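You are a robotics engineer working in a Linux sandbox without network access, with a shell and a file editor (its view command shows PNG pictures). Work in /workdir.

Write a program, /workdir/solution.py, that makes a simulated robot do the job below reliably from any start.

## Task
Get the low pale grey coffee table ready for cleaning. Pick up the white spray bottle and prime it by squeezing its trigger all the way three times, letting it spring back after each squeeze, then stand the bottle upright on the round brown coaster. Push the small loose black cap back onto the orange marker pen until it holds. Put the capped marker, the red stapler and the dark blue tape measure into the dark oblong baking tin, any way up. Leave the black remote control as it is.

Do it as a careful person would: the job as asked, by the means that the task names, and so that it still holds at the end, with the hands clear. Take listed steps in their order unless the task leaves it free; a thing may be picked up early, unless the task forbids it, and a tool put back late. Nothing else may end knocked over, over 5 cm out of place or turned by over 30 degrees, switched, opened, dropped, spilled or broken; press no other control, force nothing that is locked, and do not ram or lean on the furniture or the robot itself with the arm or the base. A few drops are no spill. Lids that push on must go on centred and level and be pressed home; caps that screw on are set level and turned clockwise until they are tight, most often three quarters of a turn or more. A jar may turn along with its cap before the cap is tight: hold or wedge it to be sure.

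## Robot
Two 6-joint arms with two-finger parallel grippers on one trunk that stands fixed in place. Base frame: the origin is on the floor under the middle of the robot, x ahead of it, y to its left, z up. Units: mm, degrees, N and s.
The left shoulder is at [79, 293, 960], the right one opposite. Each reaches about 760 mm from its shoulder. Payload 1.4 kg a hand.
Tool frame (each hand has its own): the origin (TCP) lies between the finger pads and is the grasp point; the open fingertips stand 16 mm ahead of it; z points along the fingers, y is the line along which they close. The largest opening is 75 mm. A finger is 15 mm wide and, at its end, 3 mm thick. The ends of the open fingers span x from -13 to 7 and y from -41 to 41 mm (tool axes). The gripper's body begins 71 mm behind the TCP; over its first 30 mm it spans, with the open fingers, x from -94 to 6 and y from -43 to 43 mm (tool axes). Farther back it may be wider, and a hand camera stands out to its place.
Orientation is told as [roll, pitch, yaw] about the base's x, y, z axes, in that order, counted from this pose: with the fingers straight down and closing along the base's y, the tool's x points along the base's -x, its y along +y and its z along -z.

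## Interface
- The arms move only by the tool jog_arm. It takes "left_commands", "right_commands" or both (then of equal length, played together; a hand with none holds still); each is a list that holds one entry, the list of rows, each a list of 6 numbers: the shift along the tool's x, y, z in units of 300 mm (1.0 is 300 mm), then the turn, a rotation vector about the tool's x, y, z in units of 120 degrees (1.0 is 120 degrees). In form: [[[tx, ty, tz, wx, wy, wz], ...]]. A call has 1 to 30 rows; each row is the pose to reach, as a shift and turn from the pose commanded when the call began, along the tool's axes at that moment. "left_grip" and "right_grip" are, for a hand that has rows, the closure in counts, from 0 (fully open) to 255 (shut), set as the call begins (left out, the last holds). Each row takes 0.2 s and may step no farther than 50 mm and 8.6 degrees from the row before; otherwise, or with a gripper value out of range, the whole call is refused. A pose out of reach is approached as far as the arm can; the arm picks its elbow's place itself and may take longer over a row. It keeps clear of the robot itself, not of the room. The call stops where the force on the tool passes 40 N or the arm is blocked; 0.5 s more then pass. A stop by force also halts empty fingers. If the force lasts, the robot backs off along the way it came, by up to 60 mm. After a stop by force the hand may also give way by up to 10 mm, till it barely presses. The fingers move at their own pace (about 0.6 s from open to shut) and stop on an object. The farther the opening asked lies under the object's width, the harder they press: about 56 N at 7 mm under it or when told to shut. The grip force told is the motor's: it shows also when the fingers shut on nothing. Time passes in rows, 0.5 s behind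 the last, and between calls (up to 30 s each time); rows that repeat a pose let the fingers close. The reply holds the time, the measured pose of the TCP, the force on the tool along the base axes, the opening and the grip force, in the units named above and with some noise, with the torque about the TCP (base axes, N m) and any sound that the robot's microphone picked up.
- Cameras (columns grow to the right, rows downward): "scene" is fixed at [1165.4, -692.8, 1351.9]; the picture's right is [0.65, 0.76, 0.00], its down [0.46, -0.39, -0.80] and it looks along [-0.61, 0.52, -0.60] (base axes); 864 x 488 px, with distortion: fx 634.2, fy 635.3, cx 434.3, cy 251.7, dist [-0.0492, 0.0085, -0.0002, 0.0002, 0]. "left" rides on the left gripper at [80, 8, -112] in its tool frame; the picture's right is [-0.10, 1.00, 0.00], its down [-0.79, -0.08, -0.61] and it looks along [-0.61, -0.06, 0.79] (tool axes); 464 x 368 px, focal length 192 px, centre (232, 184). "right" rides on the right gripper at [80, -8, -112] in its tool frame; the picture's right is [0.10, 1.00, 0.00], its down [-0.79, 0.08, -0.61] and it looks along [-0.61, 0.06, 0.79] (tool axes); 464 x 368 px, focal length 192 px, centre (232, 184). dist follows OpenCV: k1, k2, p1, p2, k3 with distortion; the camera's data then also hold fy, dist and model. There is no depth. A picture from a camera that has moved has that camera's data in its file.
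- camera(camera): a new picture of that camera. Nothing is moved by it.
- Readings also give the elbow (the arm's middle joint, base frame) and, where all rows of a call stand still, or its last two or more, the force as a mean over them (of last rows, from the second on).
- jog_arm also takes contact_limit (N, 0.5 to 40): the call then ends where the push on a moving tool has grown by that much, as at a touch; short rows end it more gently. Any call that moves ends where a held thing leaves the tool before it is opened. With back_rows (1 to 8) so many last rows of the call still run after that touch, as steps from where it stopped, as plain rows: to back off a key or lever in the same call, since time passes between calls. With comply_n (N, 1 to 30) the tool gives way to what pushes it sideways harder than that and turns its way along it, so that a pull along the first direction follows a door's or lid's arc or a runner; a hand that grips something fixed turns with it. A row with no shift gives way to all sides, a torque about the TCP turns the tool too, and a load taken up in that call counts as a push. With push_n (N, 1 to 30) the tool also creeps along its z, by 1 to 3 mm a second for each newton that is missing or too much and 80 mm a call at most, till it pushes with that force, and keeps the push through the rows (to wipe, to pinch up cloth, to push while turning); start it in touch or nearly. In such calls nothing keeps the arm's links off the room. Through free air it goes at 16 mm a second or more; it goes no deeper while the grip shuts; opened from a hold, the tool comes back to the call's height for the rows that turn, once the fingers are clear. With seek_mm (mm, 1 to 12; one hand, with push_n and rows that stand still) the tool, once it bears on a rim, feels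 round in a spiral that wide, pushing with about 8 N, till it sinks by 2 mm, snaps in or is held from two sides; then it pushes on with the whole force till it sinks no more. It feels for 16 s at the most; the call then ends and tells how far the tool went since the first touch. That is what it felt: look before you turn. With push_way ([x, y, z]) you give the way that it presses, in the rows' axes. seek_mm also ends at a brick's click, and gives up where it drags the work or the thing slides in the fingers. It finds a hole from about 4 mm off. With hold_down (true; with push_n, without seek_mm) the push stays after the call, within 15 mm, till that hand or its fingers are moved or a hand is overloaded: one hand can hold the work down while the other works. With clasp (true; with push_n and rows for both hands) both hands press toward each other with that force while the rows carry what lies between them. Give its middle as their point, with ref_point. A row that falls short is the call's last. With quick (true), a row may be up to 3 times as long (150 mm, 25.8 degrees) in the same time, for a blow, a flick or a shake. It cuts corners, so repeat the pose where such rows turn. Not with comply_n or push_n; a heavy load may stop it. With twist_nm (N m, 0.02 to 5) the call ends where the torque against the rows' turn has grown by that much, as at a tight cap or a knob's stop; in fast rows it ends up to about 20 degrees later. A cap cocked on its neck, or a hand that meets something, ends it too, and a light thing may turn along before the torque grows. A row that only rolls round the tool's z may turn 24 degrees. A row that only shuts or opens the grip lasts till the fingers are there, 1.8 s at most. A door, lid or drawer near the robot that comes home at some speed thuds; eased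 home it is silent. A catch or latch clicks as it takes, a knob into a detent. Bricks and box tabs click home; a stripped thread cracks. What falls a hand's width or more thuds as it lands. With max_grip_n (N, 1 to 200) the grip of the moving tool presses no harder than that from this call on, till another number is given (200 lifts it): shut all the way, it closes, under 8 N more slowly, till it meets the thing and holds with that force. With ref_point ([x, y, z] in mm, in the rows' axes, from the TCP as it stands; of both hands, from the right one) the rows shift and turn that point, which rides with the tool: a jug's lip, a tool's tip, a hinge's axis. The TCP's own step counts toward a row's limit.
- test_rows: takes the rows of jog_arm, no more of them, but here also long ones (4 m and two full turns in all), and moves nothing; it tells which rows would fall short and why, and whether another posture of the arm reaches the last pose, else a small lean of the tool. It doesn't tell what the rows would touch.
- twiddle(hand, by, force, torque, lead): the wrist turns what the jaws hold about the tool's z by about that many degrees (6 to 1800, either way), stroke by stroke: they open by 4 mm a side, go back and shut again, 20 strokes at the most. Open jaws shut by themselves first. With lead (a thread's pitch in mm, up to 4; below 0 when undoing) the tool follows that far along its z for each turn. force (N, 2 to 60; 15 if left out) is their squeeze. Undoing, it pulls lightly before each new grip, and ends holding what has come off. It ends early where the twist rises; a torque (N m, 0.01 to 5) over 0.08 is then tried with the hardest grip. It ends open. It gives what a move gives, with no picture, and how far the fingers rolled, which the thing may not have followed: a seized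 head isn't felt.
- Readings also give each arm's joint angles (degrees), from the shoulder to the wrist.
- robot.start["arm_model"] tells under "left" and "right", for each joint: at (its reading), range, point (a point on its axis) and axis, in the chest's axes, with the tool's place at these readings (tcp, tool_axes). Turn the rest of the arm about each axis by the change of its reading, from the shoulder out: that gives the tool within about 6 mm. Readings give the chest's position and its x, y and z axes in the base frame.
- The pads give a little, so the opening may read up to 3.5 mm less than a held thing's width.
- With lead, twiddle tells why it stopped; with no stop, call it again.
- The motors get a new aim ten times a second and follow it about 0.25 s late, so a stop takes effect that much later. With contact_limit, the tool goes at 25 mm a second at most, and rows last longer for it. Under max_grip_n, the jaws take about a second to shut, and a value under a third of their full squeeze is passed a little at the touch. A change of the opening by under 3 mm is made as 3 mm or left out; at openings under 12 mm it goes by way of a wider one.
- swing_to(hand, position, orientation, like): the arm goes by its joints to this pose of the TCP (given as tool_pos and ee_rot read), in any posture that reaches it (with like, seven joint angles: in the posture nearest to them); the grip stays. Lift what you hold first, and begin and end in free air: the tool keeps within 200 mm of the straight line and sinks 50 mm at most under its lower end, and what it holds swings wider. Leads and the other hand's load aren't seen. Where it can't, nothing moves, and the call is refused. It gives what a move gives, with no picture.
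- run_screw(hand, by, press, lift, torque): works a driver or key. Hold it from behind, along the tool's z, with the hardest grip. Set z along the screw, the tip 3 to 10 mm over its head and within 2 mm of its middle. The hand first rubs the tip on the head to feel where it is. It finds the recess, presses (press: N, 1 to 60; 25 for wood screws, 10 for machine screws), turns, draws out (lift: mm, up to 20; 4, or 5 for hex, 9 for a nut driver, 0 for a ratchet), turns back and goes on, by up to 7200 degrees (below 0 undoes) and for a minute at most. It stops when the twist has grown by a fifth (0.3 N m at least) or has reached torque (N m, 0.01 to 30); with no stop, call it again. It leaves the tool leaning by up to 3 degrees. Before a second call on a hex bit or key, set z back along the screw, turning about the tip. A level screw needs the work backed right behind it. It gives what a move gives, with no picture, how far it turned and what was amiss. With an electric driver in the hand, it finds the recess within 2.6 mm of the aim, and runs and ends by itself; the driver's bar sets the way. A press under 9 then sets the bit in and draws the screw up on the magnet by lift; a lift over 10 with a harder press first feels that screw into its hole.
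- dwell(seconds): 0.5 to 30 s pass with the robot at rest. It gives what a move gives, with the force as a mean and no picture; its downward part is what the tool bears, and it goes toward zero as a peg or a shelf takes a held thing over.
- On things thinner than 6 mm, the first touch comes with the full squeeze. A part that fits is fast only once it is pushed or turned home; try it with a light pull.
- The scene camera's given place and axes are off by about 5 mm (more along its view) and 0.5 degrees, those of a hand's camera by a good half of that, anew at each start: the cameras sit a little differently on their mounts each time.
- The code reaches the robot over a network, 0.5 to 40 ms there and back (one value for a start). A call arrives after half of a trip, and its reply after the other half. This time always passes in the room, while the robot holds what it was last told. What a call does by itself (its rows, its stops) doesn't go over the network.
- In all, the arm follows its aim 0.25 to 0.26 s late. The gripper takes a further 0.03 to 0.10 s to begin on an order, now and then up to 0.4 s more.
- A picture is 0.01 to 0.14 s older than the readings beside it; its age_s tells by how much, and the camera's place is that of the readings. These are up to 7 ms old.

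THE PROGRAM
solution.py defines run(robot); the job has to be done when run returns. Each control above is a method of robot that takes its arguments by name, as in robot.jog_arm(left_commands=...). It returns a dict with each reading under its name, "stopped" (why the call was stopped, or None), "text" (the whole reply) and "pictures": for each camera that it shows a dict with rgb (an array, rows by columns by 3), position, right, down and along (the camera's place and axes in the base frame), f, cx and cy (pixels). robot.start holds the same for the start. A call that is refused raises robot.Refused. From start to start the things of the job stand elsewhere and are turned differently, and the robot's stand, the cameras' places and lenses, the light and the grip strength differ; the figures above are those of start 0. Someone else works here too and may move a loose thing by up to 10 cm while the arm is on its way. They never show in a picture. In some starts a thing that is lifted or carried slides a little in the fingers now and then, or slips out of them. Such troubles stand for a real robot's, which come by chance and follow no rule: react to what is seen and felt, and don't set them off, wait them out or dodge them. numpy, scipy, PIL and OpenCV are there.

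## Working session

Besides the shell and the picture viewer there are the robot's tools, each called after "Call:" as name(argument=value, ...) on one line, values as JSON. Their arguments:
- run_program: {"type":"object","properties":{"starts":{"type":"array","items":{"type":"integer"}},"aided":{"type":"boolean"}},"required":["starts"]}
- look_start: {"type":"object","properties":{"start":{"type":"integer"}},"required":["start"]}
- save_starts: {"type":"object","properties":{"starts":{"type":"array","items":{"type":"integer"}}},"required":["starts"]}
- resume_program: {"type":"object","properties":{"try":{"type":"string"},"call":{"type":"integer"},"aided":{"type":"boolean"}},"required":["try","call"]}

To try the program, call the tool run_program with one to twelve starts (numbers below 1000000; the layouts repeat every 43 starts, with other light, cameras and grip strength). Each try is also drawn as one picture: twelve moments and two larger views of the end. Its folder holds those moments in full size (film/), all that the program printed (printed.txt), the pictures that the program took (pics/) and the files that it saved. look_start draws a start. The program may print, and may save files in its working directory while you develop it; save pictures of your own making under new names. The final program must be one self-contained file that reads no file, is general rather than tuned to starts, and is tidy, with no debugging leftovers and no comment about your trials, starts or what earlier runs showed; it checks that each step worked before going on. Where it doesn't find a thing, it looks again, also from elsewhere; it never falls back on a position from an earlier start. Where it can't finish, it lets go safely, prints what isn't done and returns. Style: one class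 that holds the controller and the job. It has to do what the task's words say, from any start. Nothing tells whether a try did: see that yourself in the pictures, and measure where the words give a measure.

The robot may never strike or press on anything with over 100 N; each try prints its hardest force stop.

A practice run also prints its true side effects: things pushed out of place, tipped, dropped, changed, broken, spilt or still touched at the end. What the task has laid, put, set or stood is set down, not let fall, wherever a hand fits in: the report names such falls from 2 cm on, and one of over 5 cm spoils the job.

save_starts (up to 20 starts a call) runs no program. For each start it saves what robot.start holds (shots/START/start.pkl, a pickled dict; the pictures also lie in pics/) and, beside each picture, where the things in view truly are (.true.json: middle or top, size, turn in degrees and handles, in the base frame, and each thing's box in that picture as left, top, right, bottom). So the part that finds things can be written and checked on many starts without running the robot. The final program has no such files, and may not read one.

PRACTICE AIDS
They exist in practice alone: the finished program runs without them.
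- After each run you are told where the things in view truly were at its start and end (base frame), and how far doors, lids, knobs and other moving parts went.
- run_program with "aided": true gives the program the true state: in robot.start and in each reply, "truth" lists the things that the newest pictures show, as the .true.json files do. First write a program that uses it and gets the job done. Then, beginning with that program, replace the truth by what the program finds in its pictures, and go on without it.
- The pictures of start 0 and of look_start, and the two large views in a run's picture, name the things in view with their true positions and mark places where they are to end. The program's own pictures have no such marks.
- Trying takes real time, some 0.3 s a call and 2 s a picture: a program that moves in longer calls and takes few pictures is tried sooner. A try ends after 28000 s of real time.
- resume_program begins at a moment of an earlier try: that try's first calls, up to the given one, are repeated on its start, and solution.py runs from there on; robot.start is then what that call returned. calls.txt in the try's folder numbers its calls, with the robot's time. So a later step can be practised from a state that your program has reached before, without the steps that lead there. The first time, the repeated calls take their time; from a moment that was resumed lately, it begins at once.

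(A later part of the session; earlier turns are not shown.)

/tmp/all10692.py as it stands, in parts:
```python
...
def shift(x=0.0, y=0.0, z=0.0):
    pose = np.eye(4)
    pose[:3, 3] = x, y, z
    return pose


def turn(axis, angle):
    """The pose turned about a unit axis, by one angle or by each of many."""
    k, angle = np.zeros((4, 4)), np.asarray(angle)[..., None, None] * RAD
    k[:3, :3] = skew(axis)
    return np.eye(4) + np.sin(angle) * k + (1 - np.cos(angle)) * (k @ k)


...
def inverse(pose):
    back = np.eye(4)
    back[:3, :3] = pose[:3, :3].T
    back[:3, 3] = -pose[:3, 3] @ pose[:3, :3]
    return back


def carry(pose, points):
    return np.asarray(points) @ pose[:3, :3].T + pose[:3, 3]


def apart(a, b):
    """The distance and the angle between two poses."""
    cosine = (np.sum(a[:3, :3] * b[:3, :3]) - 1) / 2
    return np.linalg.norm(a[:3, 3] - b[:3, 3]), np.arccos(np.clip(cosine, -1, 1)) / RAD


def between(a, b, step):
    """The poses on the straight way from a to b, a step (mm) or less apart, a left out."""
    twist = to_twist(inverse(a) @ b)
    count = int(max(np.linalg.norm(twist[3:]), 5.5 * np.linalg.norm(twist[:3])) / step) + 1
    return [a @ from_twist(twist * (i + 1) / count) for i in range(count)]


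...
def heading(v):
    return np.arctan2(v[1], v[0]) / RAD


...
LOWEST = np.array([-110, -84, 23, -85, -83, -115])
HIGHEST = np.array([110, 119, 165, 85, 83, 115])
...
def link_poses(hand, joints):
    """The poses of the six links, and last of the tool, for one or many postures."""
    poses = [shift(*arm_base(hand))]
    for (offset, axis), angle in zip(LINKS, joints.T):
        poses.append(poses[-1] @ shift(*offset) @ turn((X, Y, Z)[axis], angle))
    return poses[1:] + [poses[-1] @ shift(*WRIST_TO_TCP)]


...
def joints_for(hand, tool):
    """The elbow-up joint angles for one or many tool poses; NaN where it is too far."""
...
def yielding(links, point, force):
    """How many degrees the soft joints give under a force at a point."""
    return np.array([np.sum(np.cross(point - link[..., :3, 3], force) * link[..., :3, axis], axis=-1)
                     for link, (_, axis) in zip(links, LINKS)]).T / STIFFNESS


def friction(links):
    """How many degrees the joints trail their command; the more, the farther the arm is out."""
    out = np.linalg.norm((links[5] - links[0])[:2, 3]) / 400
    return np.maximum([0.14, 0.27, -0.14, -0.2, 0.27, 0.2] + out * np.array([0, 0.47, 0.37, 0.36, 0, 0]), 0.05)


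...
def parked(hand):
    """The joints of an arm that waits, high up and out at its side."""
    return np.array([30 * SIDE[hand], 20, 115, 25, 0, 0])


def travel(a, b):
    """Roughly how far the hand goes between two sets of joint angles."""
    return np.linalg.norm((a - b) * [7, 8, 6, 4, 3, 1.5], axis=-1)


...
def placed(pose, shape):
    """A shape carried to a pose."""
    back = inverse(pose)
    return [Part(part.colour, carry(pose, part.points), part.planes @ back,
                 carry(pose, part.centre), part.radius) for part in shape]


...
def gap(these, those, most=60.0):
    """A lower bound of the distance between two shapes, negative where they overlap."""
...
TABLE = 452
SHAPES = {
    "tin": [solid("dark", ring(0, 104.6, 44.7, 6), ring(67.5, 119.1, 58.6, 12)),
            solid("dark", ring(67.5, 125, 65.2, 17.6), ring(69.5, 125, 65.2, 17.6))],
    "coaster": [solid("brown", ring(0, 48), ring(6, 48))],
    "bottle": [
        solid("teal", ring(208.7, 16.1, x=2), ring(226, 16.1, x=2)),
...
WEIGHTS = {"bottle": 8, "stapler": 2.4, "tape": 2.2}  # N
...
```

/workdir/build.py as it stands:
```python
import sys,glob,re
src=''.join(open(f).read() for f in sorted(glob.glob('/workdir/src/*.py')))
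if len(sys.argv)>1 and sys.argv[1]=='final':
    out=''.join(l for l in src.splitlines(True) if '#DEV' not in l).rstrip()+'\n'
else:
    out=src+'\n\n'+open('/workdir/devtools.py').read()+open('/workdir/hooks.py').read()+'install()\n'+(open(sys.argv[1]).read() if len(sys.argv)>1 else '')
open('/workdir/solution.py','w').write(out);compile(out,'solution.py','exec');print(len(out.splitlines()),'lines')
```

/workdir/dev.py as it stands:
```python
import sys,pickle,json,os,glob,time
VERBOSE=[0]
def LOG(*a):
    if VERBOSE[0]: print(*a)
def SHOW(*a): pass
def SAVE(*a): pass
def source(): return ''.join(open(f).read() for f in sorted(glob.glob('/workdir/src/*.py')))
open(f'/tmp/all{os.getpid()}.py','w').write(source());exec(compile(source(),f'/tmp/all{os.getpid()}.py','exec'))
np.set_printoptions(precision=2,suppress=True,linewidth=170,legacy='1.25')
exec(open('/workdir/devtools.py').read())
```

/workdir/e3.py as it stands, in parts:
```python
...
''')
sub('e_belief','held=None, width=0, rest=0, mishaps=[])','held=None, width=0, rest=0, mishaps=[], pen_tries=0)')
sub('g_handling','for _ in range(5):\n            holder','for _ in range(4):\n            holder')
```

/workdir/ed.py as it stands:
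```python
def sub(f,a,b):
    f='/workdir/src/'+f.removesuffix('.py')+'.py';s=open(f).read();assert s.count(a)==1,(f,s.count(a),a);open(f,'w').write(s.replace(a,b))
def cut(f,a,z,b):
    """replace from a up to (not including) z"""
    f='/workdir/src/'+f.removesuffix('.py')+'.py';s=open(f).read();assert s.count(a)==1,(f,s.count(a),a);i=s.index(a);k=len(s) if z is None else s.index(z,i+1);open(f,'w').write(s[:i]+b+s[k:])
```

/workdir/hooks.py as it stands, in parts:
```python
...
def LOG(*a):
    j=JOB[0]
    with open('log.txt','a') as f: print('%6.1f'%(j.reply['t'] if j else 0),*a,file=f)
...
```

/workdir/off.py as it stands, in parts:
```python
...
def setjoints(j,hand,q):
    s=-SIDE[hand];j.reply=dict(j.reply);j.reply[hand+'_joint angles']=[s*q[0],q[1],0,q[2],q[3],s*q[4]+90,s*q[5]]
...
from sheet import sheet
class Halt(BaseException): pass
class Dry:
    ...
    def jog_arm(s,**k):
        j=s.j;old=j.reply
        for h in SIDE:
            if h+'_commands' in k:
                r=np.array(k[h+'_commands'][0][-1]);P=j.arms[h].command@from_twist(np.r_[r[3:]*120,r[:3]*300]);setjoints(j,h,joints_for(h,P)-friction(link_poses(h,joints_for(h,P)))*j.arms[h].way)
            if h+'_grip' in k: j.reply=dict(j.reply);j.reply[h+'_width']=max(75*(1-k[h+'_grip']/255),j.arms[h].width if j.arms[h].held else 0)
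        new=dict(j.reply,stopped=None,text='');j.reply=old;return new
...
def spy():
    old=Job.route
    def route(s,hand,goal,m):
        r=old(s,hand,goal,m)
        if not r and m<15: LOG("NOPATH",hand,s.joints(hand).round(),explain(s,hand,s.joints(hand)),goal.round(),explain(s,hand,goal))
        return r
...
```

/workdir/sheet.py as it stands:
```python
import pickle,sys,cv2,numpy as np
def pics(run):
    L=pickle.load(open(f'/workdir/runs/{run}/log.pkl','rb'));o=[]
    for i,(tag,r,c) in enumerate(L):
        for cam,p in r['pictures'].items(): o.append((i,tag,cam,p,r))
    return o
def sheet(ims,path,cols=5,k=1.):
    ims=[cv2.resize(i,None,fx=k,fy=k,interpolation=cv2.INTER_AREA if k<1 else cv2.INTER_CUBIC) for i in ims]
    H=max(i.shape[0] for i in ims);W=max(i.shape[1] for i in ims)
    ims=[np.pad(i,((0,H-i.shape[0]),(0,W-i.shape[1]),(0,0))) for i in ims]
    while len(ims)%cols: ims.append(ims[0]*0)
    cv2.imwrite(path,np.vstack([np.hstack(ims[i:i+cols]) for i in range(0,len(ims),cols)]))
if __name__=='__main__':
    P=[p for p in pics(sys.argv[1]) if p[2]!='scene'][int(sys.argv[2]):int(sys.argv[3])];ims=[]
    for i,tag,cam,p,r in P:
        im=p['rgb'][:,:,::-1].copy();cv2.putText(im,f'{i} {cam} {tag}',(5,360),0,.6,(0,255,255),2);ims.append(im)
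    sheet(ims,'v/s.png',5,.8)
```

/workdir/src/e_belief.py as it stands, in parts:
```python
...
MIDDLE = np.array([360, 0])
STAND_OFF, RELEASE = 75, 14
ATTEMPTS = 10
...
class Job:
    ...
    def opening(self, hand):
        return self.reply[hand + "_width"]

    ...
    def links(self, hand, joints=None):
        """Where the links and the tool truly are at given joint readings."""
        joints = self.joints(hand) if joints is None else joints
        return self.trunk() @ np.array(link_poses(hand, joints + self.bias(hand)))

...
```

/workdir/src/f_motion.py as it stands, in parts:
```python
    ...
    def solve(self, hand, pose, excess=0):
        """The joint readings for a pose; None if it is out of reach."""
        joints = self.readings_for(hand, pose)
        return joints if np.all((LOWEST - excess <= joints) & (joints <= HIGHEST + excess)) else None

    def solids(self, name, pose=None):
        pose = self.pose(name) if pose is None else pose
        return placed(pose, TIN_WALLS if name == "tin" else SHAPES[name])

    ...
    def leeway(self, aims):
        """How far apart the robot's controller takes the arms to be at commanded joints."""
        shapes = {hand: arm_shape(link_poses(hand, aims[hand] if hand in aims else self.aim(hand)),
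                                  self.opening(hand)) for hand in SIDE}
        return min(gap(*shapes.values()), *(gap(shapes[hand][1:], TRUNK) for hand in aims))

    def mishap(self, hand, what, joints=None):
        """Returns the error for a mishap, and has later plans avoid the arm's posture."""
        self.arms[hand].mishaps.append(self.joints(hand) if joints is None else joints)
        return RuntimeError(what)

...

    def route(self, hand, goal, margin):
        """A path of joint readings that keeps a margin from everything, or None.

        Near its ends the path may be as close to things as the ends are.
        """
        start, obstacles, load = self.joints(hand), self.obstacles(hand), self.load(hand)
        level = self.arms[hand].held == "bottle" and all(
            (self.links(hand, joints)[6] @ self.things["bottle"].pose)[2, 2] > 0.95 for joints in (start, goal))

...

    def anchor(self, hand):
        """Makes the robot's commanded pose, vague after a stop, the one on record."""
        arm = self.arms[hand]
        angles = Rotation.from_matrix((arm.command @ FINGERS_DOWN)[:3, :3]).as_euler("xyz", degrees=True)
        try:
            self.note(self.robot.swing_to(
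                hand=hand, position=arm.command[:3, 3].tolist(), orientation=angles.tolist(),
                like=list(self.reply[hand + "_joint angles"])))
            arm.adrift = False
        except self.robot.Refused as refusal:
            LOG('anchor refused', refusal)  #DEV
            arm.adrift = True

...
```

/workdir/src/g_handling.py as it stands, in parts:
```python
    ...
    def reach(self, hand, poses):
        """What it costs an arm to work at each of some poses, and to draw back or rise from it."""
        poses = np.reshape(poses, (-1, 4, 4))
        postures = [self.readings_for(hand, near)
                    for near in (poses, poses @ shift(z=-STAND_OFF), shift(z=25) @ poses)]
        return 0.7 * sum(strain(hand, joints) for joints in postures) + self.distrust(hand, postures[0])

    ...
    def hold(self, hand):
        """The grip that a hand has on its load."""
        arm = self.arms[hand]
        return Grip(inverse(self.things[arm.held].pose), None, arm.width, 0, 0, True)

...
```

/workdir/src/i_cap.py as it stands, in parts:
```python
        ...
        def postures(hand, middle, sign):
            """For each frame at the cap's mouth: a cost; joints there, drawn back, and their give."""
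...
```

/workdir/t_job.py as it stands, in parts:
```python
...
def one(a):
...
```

```bash
cd /workdir; cat > t_carry.py <<'EOF'
import t_job
from t_job import *
def pre(j,r):
    old=j.drive;j.rec=R=[]
    def drive(hand,path,pace,**o):
        if j.arms[hand].held=='bottle' and len(path)>2:
            P=[j.links(hand,q)[6]@j.things['bottle'].pose for q in path]
            L=sum(apart(a,b)[0] for a,b in zip(P,P[1:]))
            tin=[gap(placed(shift(z=TABLE-p[2,3])@p,SHAPES['bottle'][-1:]),j.solids('tin'),5)<1 for p in P]
            if L>45: R.append((round(L),round(max(p[2,3] for p in P)-TABLE),round(np.degrees(np.arccos(min(p[2,2] for p in P))))))+('T' if any(tin) else '',) if 0 else R.append(f"L{L:.0f} h{max(p[2,3] for p in P)-TABLE:.0f} t{np.degrees(np.arccos(min(p[2,2] for p in P))):.0f}{' TIN' if any(tin) else ''}")
        return old(hand,path,pace,**o)
    j.drive=drive
    j.cap_pen=lambda:0;j.stow=lambda n:0
    global J;J=j
t_job.PRE=pre
def two(a):
    s=one(a);return s+' | '+', '.join(J.rec)
if __name__=='__main__':
    os.chdir('/tmp');seed=int(sys.argv[1]);ns=list(map(int,sys.argv[2:])) or range(30)
    with multiprocessing.Pool(2) as p:
        for s in p.imap(two,[(n,seed) for n in ns]): print(s,flush=True)
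EOF
OMP_NUM_THREADS=1 timeout 560 python t_carry.py 1
```

```text
 0  30s botL botR Not done: prime the bottle ['the arm met something@fetch>take2>take>glide', "the trigger doesn't go all the way@prime_bottle", 'no free path@lay>make_way>park>move'] [('NOPATH', 'right', array([  0.,  80.,  81.,  13., -74.,  96.]), ({'arm': 21, 'bottle': 7}, 'low', 195, 'leeway', 19), array([-30,  20, 115,  25,   0,   0]), ({}, 'low', 373, 'leeway', 60))] | L340 h145 t12 TIN, L95 h105 t0 TIN, L85 h105 t0, L45 h105 t0, L367 h146 t10 TIN, L60 h105 t0 TIN, L60 h105 t0 TIN, L198 h123 t1 TIN, L858 h150 t0 TIN, L444 h191 t9 TIN, L50 h50 t5
 1  37s botL botR Not done: prime the bottle ['the arm met something@fetch>take2>take>glide', "the trigger doesn't go all the way@prime_bottle"]  | L353 h105 t12, L50 h155 t0, L205 h246 t14, L382 h246 t0, L628 h202 t1 TIN, L51 h105 t6 TIN, L125 h174 t9 TIN, L301 h105 t0, L346 h195 t0, L67 h105 t0, L50 h155 t0, L356 h246 t14 TIN, L47 h105 t6 TIN, L450 h148 t6 TIN, L58 h55 t6, L50 h46 t5, L345 h101 t14, L70 h63 t7
 2  19s botL botL Not done: prime the bottle ['the arm met something@fetch>take2>take>glide', "the trigger doesn't go all the way@prime_bottle"]  | L431 h145 t8, L95 h105 t0, L67 h105 t0, L222 h105 t0, L100 h105 t0 TIN, L247 h111 t0 TIN, L85 h105 t0, L455 h231 t15, L516 h121 t2, L47 h46 t4
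 3   5s botL    | L220 h64 t9, L205 h104 t0
 4  85s botL botL botR Not done: prime the bottle ['the arm met something@relay>take2>take>glide', 'the arm met something@fetch>take2>take>glide', "the trigger doesn't go all the way@prime_bottle"]  | L224 h133 t16, L262 h105 t11, L150 h105 t0, L95 h105 t1, L490 h283 t0, L60 h60 t0, L135 h105 t0 TIN, L154 h105 t0 TIN, L628 h338 t6, L50 h104 t5 TIN, L337 h143 t12 TIN, L61 h54 t6
 5  21s botL botR Not done: prime the bottle ['the arm met something@fetch>take2>take>glide', "the trigger doesn't go all the way@prime_bottle"]  | L169 h105 t11, L108 h105 t0, L790 h442 t1 TIN, L255 h100 t1, L345 h106 t2 TIN, L60 h105 t0 TIN, L90 h105 t0 TIN, L150 h105 t0 TIN, L415 h156 t1, L225 h71 t4
 6  27s botL botR Not done: prime the bottle ['the arm met something@fetch>take2>take>glide', "the trigger doesn't go all the way@prime_bottle"]  | L429 h145 t11, L260 h173 t9, L46 h129 t5, L133 h105 t2, L257 h145 t0 TIN, L415 h235 t1 TIN, L66 h94 t7, L74 h60 t0, L478 h208 t3, L49 h19 t5, L50 h113 t7 TIN, L266 h171 t17 TIN
 7  23s botL botL Not done: prime the bottle ['the arm met something@fetch>take2>take>glide', "the trigger doesn't go all the way@prime_bottle"]  | L403 h124 t11 TIN, L176 h106 t0, L124 h107 t0, L151 h106 t0 TIN, L237 h105 t0 TIN, L231 h120 t0, L556 h246 t9, L75 h32 t9, L665 h290 t11, L96 h76 t10
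 8  26s botL botR Not done: prime the bottle ['the arm met something@fetch>take2>take>glide', "the trigger doesn't go all the way@prime_bottle"]  | L325 h119 t14, L154 h105 t0, L161 h105 t0, L557 h150 t1, L356 h265 t12, L125 h105 t0, L460 h177 t1, L89 h79 t10
 9  28s botL botR Not done: prime the bottle ['the arm met something@fetch>take2>take>glide', "the trigger doesn't go all the way@prime_bottle", 'no free path@lay>make_way>park>move'] [('NOPATH', 'right', array([ -5.,  72., 116., -24., -75., 108.]), ({'arm': 19, 'bottle': 7}, 'low', 195, 'leeway', 13), array([-30,  20, 115,  25,   0,   0]), ({}, 'low', 374, 'leeway', 60))] | L335 h127 t13 TIN, L108 h105 t0, L95 h105 t1, L279 h164 t0, L50 h110 t0, L284 h180 t11, L85 h105 t0 TIN, L362 h190 t0 TIN, L74 h60 t0, L183 h65 t9, L422 h121 t8, L92 h81 t9
10  25s botL botR Not done: prime the bottle ['the arm met something@fetch>take2>take>glide', "the trigger doesn't go all the way@prime_bottle"]  | L279 h71 t7, L124 h60 t0, L108 h60 t0, L308 h105 t2 TIN, L48 h105 t6 TIN, L90 h105 t0 TIN, L211 h105 t3 TIN, L50 h128 t6, L599 h321 t9, L70 h38 t9, L167 h74 t9, L45 h49 t4
11  26s botR botR Not done: prime the bottle ['the arm met something@fetch>take2>take>glide', "the trigger doesn't go all the way@prime_bottle", 'no free path@lay>make_way>park>move'] [('NOPATH', 'left', array([ -2.,  87.,  79.,  16.,  74., -90.]), ({'arm': 21, 'bottle': 7}, 'low', 165, 'leeway', 16), array([ 30,  20, 115,  25,   0,   0]), ({}, 'low', 379, 'leeway', 60))] | L230 h145 t10 TIN, L151 h105 t0 TIN, L124 h105 t0 TIN, L134 h106 t0 TIN, L275 h110 t1 TIN, L60 h105 t1, L215 h120 t1, L405 h154 t6, L352 h198 t8
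12  18s botL botL Not done: prime the bottle ['the arm met something@fetch>take2>take>glide', "the trigger doesn't go all the way@prime_bottle"]  | L378 h105 t9 TIN, L85 h105 t0 TIN, L90 h106 t0, L117 h105 t0, L253 h150 t0, L533 h265 t1 TIN, L67 h105 t0 TIN, L305 h115 t14 TIN, L53 h43 t6, L416 h73 t9
13  24s botL botR Not done: prime the bottle ['the arm met something@fetch>take2>take>glide', "the trigger doesn't go all the way@prime_bottle"]  | L191 h105 t4, L101 h105 t0, L60 h60 t0, L131 h105 t0, L226 h105 t0 TIN, L195 h105 t0, L201 h105 t7, L164 h65 t0
14  23s botR botR Not done: prime the bottle ['the arm met something@fetch>take2>take>glide', "the trigger doesn't go all the way@prime_bottle"]  | L291 h105 t11 TIN, L95 h105 t0 TIN, L60 h105 t0, L61 h105 t1, L135 h120 t1, L134 h70 t0, L339 h190 t6, L545 h121 t8 TIN
15  43s botL botR Not done: prime the bottle ['the arm met something@fetch>take2>take>glide', "the trigger doesn't go all the way@prime_bottle"]  | L343 h105 t9, L101 h105 t0, L195 h105 t0 TIN, L307 h114 t1 TIN, L157 h105 t0, L67 h61 t0, L96 h105 t0, L150 h106 t1, L95 h105 t5, L479 h128 t2
16  27s botL botR Not done: prime the bottle ['the arm met something@fetch>take2>take>glide', "the trigger doesn't go all the way@prime_bottle"]  | L374 h145 t8 TIN, L151 h105 t0 TIN, L67 h105 t0, L191 h105 t0, L194 h120 t0, L76 h60 t2, L220 h105 t1 TIN, L280 h157 t7 TIN, L52 h41 t6, L461 h165 t15 TIN
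17  27s botR botR Not done: prime the bottle ['the arm met something@fetch>take2>take>glide', "the trigger doesn't go all the way@prime_bottle"]  | L228 h131 t15, L507 h265 t0 TIN, L243 h105 t1 TIN, L306 h115 t1 TIN, L48 h135 t5, L50 h155 t0, L375 h248 t14 TIN, L343 h265 t0, L212 h105 t2 TIN, L60 h105 t0 TIN, L847 h377 t0 TIN, L332 h185 t10, L487 h94 t11, L46 h49 t4
18  31s botL botR Not done: prime the bottle ['the arm met something@fetch>take2>take>glide', "the trigger doesn't go all the way@prime_bottle"]  | L402 h105 t12, L50 h155 t0, L221 h246 t14, L135 h105 t0, L574 h265 t1, L170 h145 t1, L265 h174 t9, L977 h111 t1, L685 h186 t7 TIN, L78 h23 t9, L50 h122 t9 TIN, L454 h197 t21 TIN
19  32s botL botR Not done: prime the bottle ['the arm met something@fetch>take2>take>glide', "the trigger doesn't go all the way@prime_bottle", 'no free path@lay>make_way>park>move'] [('NOPATH', 'right', array([ -1.,  82.,  78.,  37., -75.,  79.]), ({'arm': 27, 'bottle': 7}, 'low', 195, 'leeway', 12), array([-30,  20, 115,  25,   0,   0]), ({}, 'low', 377, 'leeway', 60))] | L295 h72 t9, L120 h60 t1, L135 h145 t0, L180 h105 t1, L95 h105 t0 TIN, L67 h105 t0 TIN, L293 h120 t2 TIN, L50 h53 t5, L52 h60 t0, L301 h146 t10, L50 h121 t9, L213 h201 t23
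20  32s botR botR Not done: prime the bottle ['the arm met something@fetch>take2>take>glide', "the trigger doesn't go all the way@prime_bottle"]  | L554 h159 t11, L52 h60 t7, L60 h60 t1, L83 h142 t10, L182 h107 t0, L67 h105 t0, L108 h105 t0, L137 h105 t0, L61 h30 t1, L266 h120 t0, L192 h30 t5, L507 h100 t9
21  61s botL botL Not done: prime the bottle ['the arm met something@fetch>take2>take>glide', "the trigger doesn't go all the way@prime_bottle"]  | L504 h195 t17, L143 h145 t0, L281 h216 t14 TIN, L50 h155 t0 TIN, L305 h203 t9 TIN, L54 h135 t6, L67 h115 t0, L395 h236 t15 TIN, L57 h105 t7 TIN, L50 h155 t0 TIN, L106 h203 t9 TIN, L1154 h391 t1, L593 h220 t0, L896 h264 t8, L47 h18 t4, L404 h71 t10, L68 h71 t6
22  26s botL botR Not done: prime the bottle ['the arm met something@fetch>take2>take>glide', "the trigger doesn't go all the way@prime_bottle"]  | L337 h133 t13, L50 h105 t6 TIN, L154 h105 t0, L148 h105 t0, L254 h170 t1, L164 h105 t1 TIN, L309 h120 t2 TIN, L50 h53 t5, L290 h115 t0, L50 h117 t8, L248 h188 t20
23  35s botL botR Not done: prime the bottle ['the arm met something@fetch>take2>take>glide', "the trigger doesn't go all the way@prime_bottle"]  | L227 h105 t13, L884 h455 t3 TIN, L109 h105 t1 TIN, L50 h155 t0 TIN, L175 h211 t10 TIN, L248 h105 t2 TIN, L51 h135 t5, L90 h145 t0, L1425 h437 t4, L297 h105 t2 TIN, L51 h105 t6 TIN, L90 h105 t0 TIN, L581 h195 t7 TIN, L56 h33 t6, L50 h98 t6, L422 h141 t16 TIN
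24  22s botR botR Not done: prime the bottle ['the arm met something@fetch>take2>take>glide', "the trigger doesn't go all the way@prime_bottle", 'no free path@lay>make_way>park>move'] [('NOPATH', 'left', array([  2.,  78., 123., -29.,  77., -97.]), ({'arm': 18, 'bottle': 7}, 'low', 165, 'leeway', 16), array([ 30,  20, 115,  25,   0,   0]), ({}, 'low', 368, 'leeway', 60))] | L269 h140 t6 TIN, L67 h105 t0 TIN, L90 h106 t0 TIN, L254 h109 t0 TIN, L67 h105 t0 TIN, L308 h121 t0 TIN, L80 h70 t0, L110 h70 t0, L490 h115 t0 TIN
25  21s botR botR Not done: prime the bottle ['the arm met something@fetch>take2>take>glide', "the trigger doesn't go all the way@prime_bottle"]  | L628 h381 t7 TIN, L95 h105 t0 TIN, L120 h106 t0 TIN, L109 h105 t0 TIN, L134 h105 t1 TIN, L128 h105 t0 TIN, L243 h111 t1 TIN, L194 h113 t2, L48 h39 t5, L165 h76 t11
26  28s botR botR Not done: prime the bottle ['the arm met something@fetch>take2>take>glide', "the trigger doesn't go all the way@prime_bottle"]  | L471 h105 t10, L131 h105 t0, L52 h60 t0, L67 h30 t0, L80 h70 t0, L104 h105 t8, L75 h180 t0, L414 h229 t8 TIN, L67 h106 t0 TIN, L255 h137 t1 TIN, L603 h245 t9 TIN
27  29s botL botR Not done: prime the bottle ['the arm met something@fetch>take2>take>glide', "the trigger doesn't go all the way@prime_bottle"]  | L341 h100 t10, L47 h70 t6, L74 h133 t9, L186 h105 t1, L100 h105 t0 TIN, L241 h106 t1 TIN, L216 h105 t0, L92 h60 t1, L50 h116 t9, L237 h189 t21 TIN
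28  22s botR botR Not done: prime the bottle ['the arm met something@fetch>take2>take>glide', "the trigger doesn't go all the way@prime_bottle"]  | L419 h138 t10, L85 h60 t0, L67 h60 t0, L200 h106 t0, L60 h105 t0, L182 h108 t0, L168 h105 t0, L84 h30 t2, L443 h66 t4
29  33s botL botL Not done: prime the bottle ['the arm met something@fetch>take2>take>glide', "the trigger doesn't go all the way@prime_bottle"]  | L499 h105 t11, L180 h105 t1, L60 h105 t0, L170 h105 t0, L68 h117 t10, L186 h105 t1, L178 h60 t17, L49 h38 t5, L397 h105 t10
```

```bash
cd /workdir; cat > e1.py <<'EOF'
from ed import *
cut('f_motion','    def route(self, hand, goal, margin):','    def anchor(self, hand):','''    def route(self, hand, goal, margin, level):
        """A path of joint readings that keeps a margin from everything, or None.

        Near its ends the path may be as close to things as the ends are. A level
        path keeps the load upright, and close over the table where it can.
        """
        start, obstacles, load = self.joints(hand), self.obstacles(hand), self.load(hand)

        def room(joints):
            return min(self.room(hand, joints, self.opening(hand), obstacles, load),
                       self.leeway({hand: joints}) + 15)

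        ends = [(joints, room(joints)) for joints in (start, goal)]

        def spare(joints):
            return -1 if joints is None else room(joints) - min(
                margin, *(free - 4 + margin / 160 * travel(end, joints) for end, free in ends))

        def leg(i, j):
            if level:
                return [self.solve(hand, pose, 2) for pose in between(tools[i], tools[j], 8)]
            return np.linspace(stops[i], stops[j], int(travel(stops[i], stops[j]) / 8) + 2)[1:]

        def is_free(postures):
            checked, free = postures[0], 0
            for joints in postures:
                if joints is None or travel(checked, joints) > free:
                    checked, free = joints, spare(joints)
                    if free < 0:
                        return False
            return True

        stops = [start, goal] + [stop for stop in self.waypoints(hand, goal, level) if spare(stop) > 0]
        tools = self.links(hand, np.array(stops))[6]
        heights = (tools @ self.things["bottle"].pose)[:, 2, 3] - TABLE if level else np.zeros(len(stops))
        queue, paths = [(0, 0, 0)], {}
        while queue and 1 not in paths:
            cost, before, i = heapq.heappop(queue)
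            if i in paths or (i and not is_free(leg(before, i))):
                continue
            paths[i] = [*paths[before], *leg(before, i)] if i else [start]
            for j, stop in enumerate(stops):
                length = travel(stops[i], stop) * max(1, (heights[i] + heights[j]) / 2 / CARRY_HEIGHT)
                detour = length + travel(stop, goal) - travel(stops[i], goal)
                heapq.heappush(queue, (cost + detour + 25 * (j != 1), i, j))
        return paths.get(1)

    def waypoints(self, hand, goal, level):
        """Joint readings that a path to a goal might go by; None for those out of reach."""
        start = self.joints(hand)
        poses = [pose for tool in self.links(hand, np.array([start, goal]))[6] for way in (40, 90, 160)
                 for pose in (shift(z=way) @ tool, tool @ shift(z=-way))]
        for centre in [start, goal, (start + goal) / 2, parked(hand)] * 9:
            joints = np.clip(centre + self.random.normal([0, -15, 5, 0, 0, 0], 18), LOWEST, HIGHEST)
            poses.append(self.links(hand, joints)[6])
        if level:
            grip = self.hold(hand).pose
            poses = [shift(*bottle[:2, 3], TABLE + height) @ turn(Z, heading(bottle[:2, 0])) @ grip
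                     for bottle in poses @ inverse(grip) for height in (CARRY_HEIGHT, 110)]
        return [self.solve(hand, pose) for pose in poses]

    def move(self, hand, goal):
        """Takes an arm through free air to a pose, or to given joint readings."""
        arm = self.arms[hand]
        goal = self.solve(hand, goal, 2) if goal.ndim == 2 else goal
        if goal is None:
            raise RuntimeError("a pose is out of reach")
        if arm.adrift and self.room(hand, self.joints(hand), self.opening(hand),
                                    self.obstacles(hand), self.load(hand)) > 20:
            self.anchor(hand)
        levels = (True, False) if arm.held == "bottle" else (False,)
        routes = (self.route(hand, goal, margin, level) for level in levels for margin in (28, 20, 10))
        path = next(filter(None, routes), None)
        if not path:
            raise self.mishap(hand, "no free path", goal)
        if self.drive(hand, path, 28 if arm.held else 42):
            raise RuntimeError("the arm met something")

''')
sub('e_belief','STAND_OFF, RELEASE = 75, 14','STAND_OFF, RELEASE, CARRY_HEIGHT = 75, 14, 30')
EOF
python e1.py; python - <<'EOF'
s=open('/workdir/off.py').read()
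s=s.replace("setjoints(j,h,joints_for(h,P)-friction(link_poses(h,joints_for(h,P)))*j.arms[h].way)","setjoints(j,h,rest_at(j,h,joints_for(h,P)))")
s=s.replace("class Halt(","""def rest_at(j,h,aim):
    a=j.arms[h];q=aim
    for _ in range(3):
        L=j.links(h,q);b=yielding(L,carry(L[6],carry(j.things[a.held].pose,80*Z*(a.held=='bottle'))),WEIGHTS.get(a.held,0)*Z) if a.held else 0
        q=aim-friction(L)*a.way-b
    return q
class Halt(""")
s=s.replace("def route(s,hand,goal,m):\n        r=old(s,hand,goal,m)\n        if not r and m<15:","def route(s,hand,goal,m,level):\n        r=old(s,hand,goal,m,level)\n        if not r and m<15 and level: LOG('NOLEVEL')\n        if not r and m<15 and not level:")
open('/workdir/off.py','w').write(s)
EOF
cat src/b_arm* | sed -n 1,200p | grep -vE '^\s*$' | sed -n 30,130p; python build.py
```

```text
    upper, fore = 264, np.hypot(60, 245)
    cosine = (out**2 + up**2 - upper**2 - fore**2) / (2 * upper * fore)
    bend = np.arccos(np.where(abs(cosine) > 1, np.nan, cosine))
    shoulder = np.arctan2(out, up) - np.arctan2(fore * np.sin(bend), upper + fore * cosine)
    elbow = bend + np.arctan2(60, 245)
    return wrap(np.array([yaw, shoulder, elbow, pitch - shoulder - elbow,
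                          np.arcsin(np.clip(-aside[2], -1, 1)),
                          np.arctan2(aside[0], aside[1])]).T / RAD)
def yielding(links, point, force):
    """How many degrees the soft joints give under a force at a point."""
    return np.array([np.sum(np.cross(point - link[..., :3, 3], force) * link[..., :3, axis], axis=-1)
                     for link, (_, axis) in zip(links, LINKS)]).T / STIFFNESS
def friction(links):
    """How many degrees the joints trail their command; the more, the farther the arm is out."""
    out = np.linalg.norm((links[5] - links[0])[:2, 3]) / 400
    return np.maximum([0.14, 0.27, -0.14, -0.2, 0.27, 0.2] + out * np.array([0, 0.47, 0.37, 0.36, 0, 0]), 0.05)
def aimed(point, yaw, tilt, roll=0):
    """A tool pose whose fingers are raised by a tilt from straight down toward a yaw."""
    return shift(*point) @ turn(Z, yaw) @ turn(Y, 180 - tilt) @ turn(Z, roll)
def parked(hand):
    """The joints of an arm that waits, high up and out at its side."""
    return np.array([30 * SIDE[hand], 20, 115, 25, 0, 0])
def travel(a, b):
    """Roughly how far the hand goes between two sets of joint angles."""
    return np.linalg.norm((a - b) * [7, 8, 6, 4, 3, 1.5], axis=-1)
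def strain(hand, joints):
    """How awkward postures are: 0 while no joint is near its end, infinite at an end.
    A nearly straight elbow follows its commands badly, and a low one may meet the trunk.
    """
    yaw, shoulder = joints[..., 0] * RAD, joints[..., 1] * RAD
    ahead = (20 + 264 * np.sin(shoulder)) * np.cos(np.minimum(SIDE[hand] * yaw, 0))
    elbow = np.maximum((ahead - 150) / 2, 88 - joints[..., 1])
    spare = np.concatenate([np.minimum(joints - LOWEST, HIGHEST - joints), elbow[..., None]], axis=-1)
    costs = ramp(spare, 20, 0) ** 2
    costs[..., 2] += 3 * ramp(joints[..., 2], 52, 23) ** 2
    return np.where(spare > 2, costs, np.inf).sum(axis=-1)
2331 lines
```

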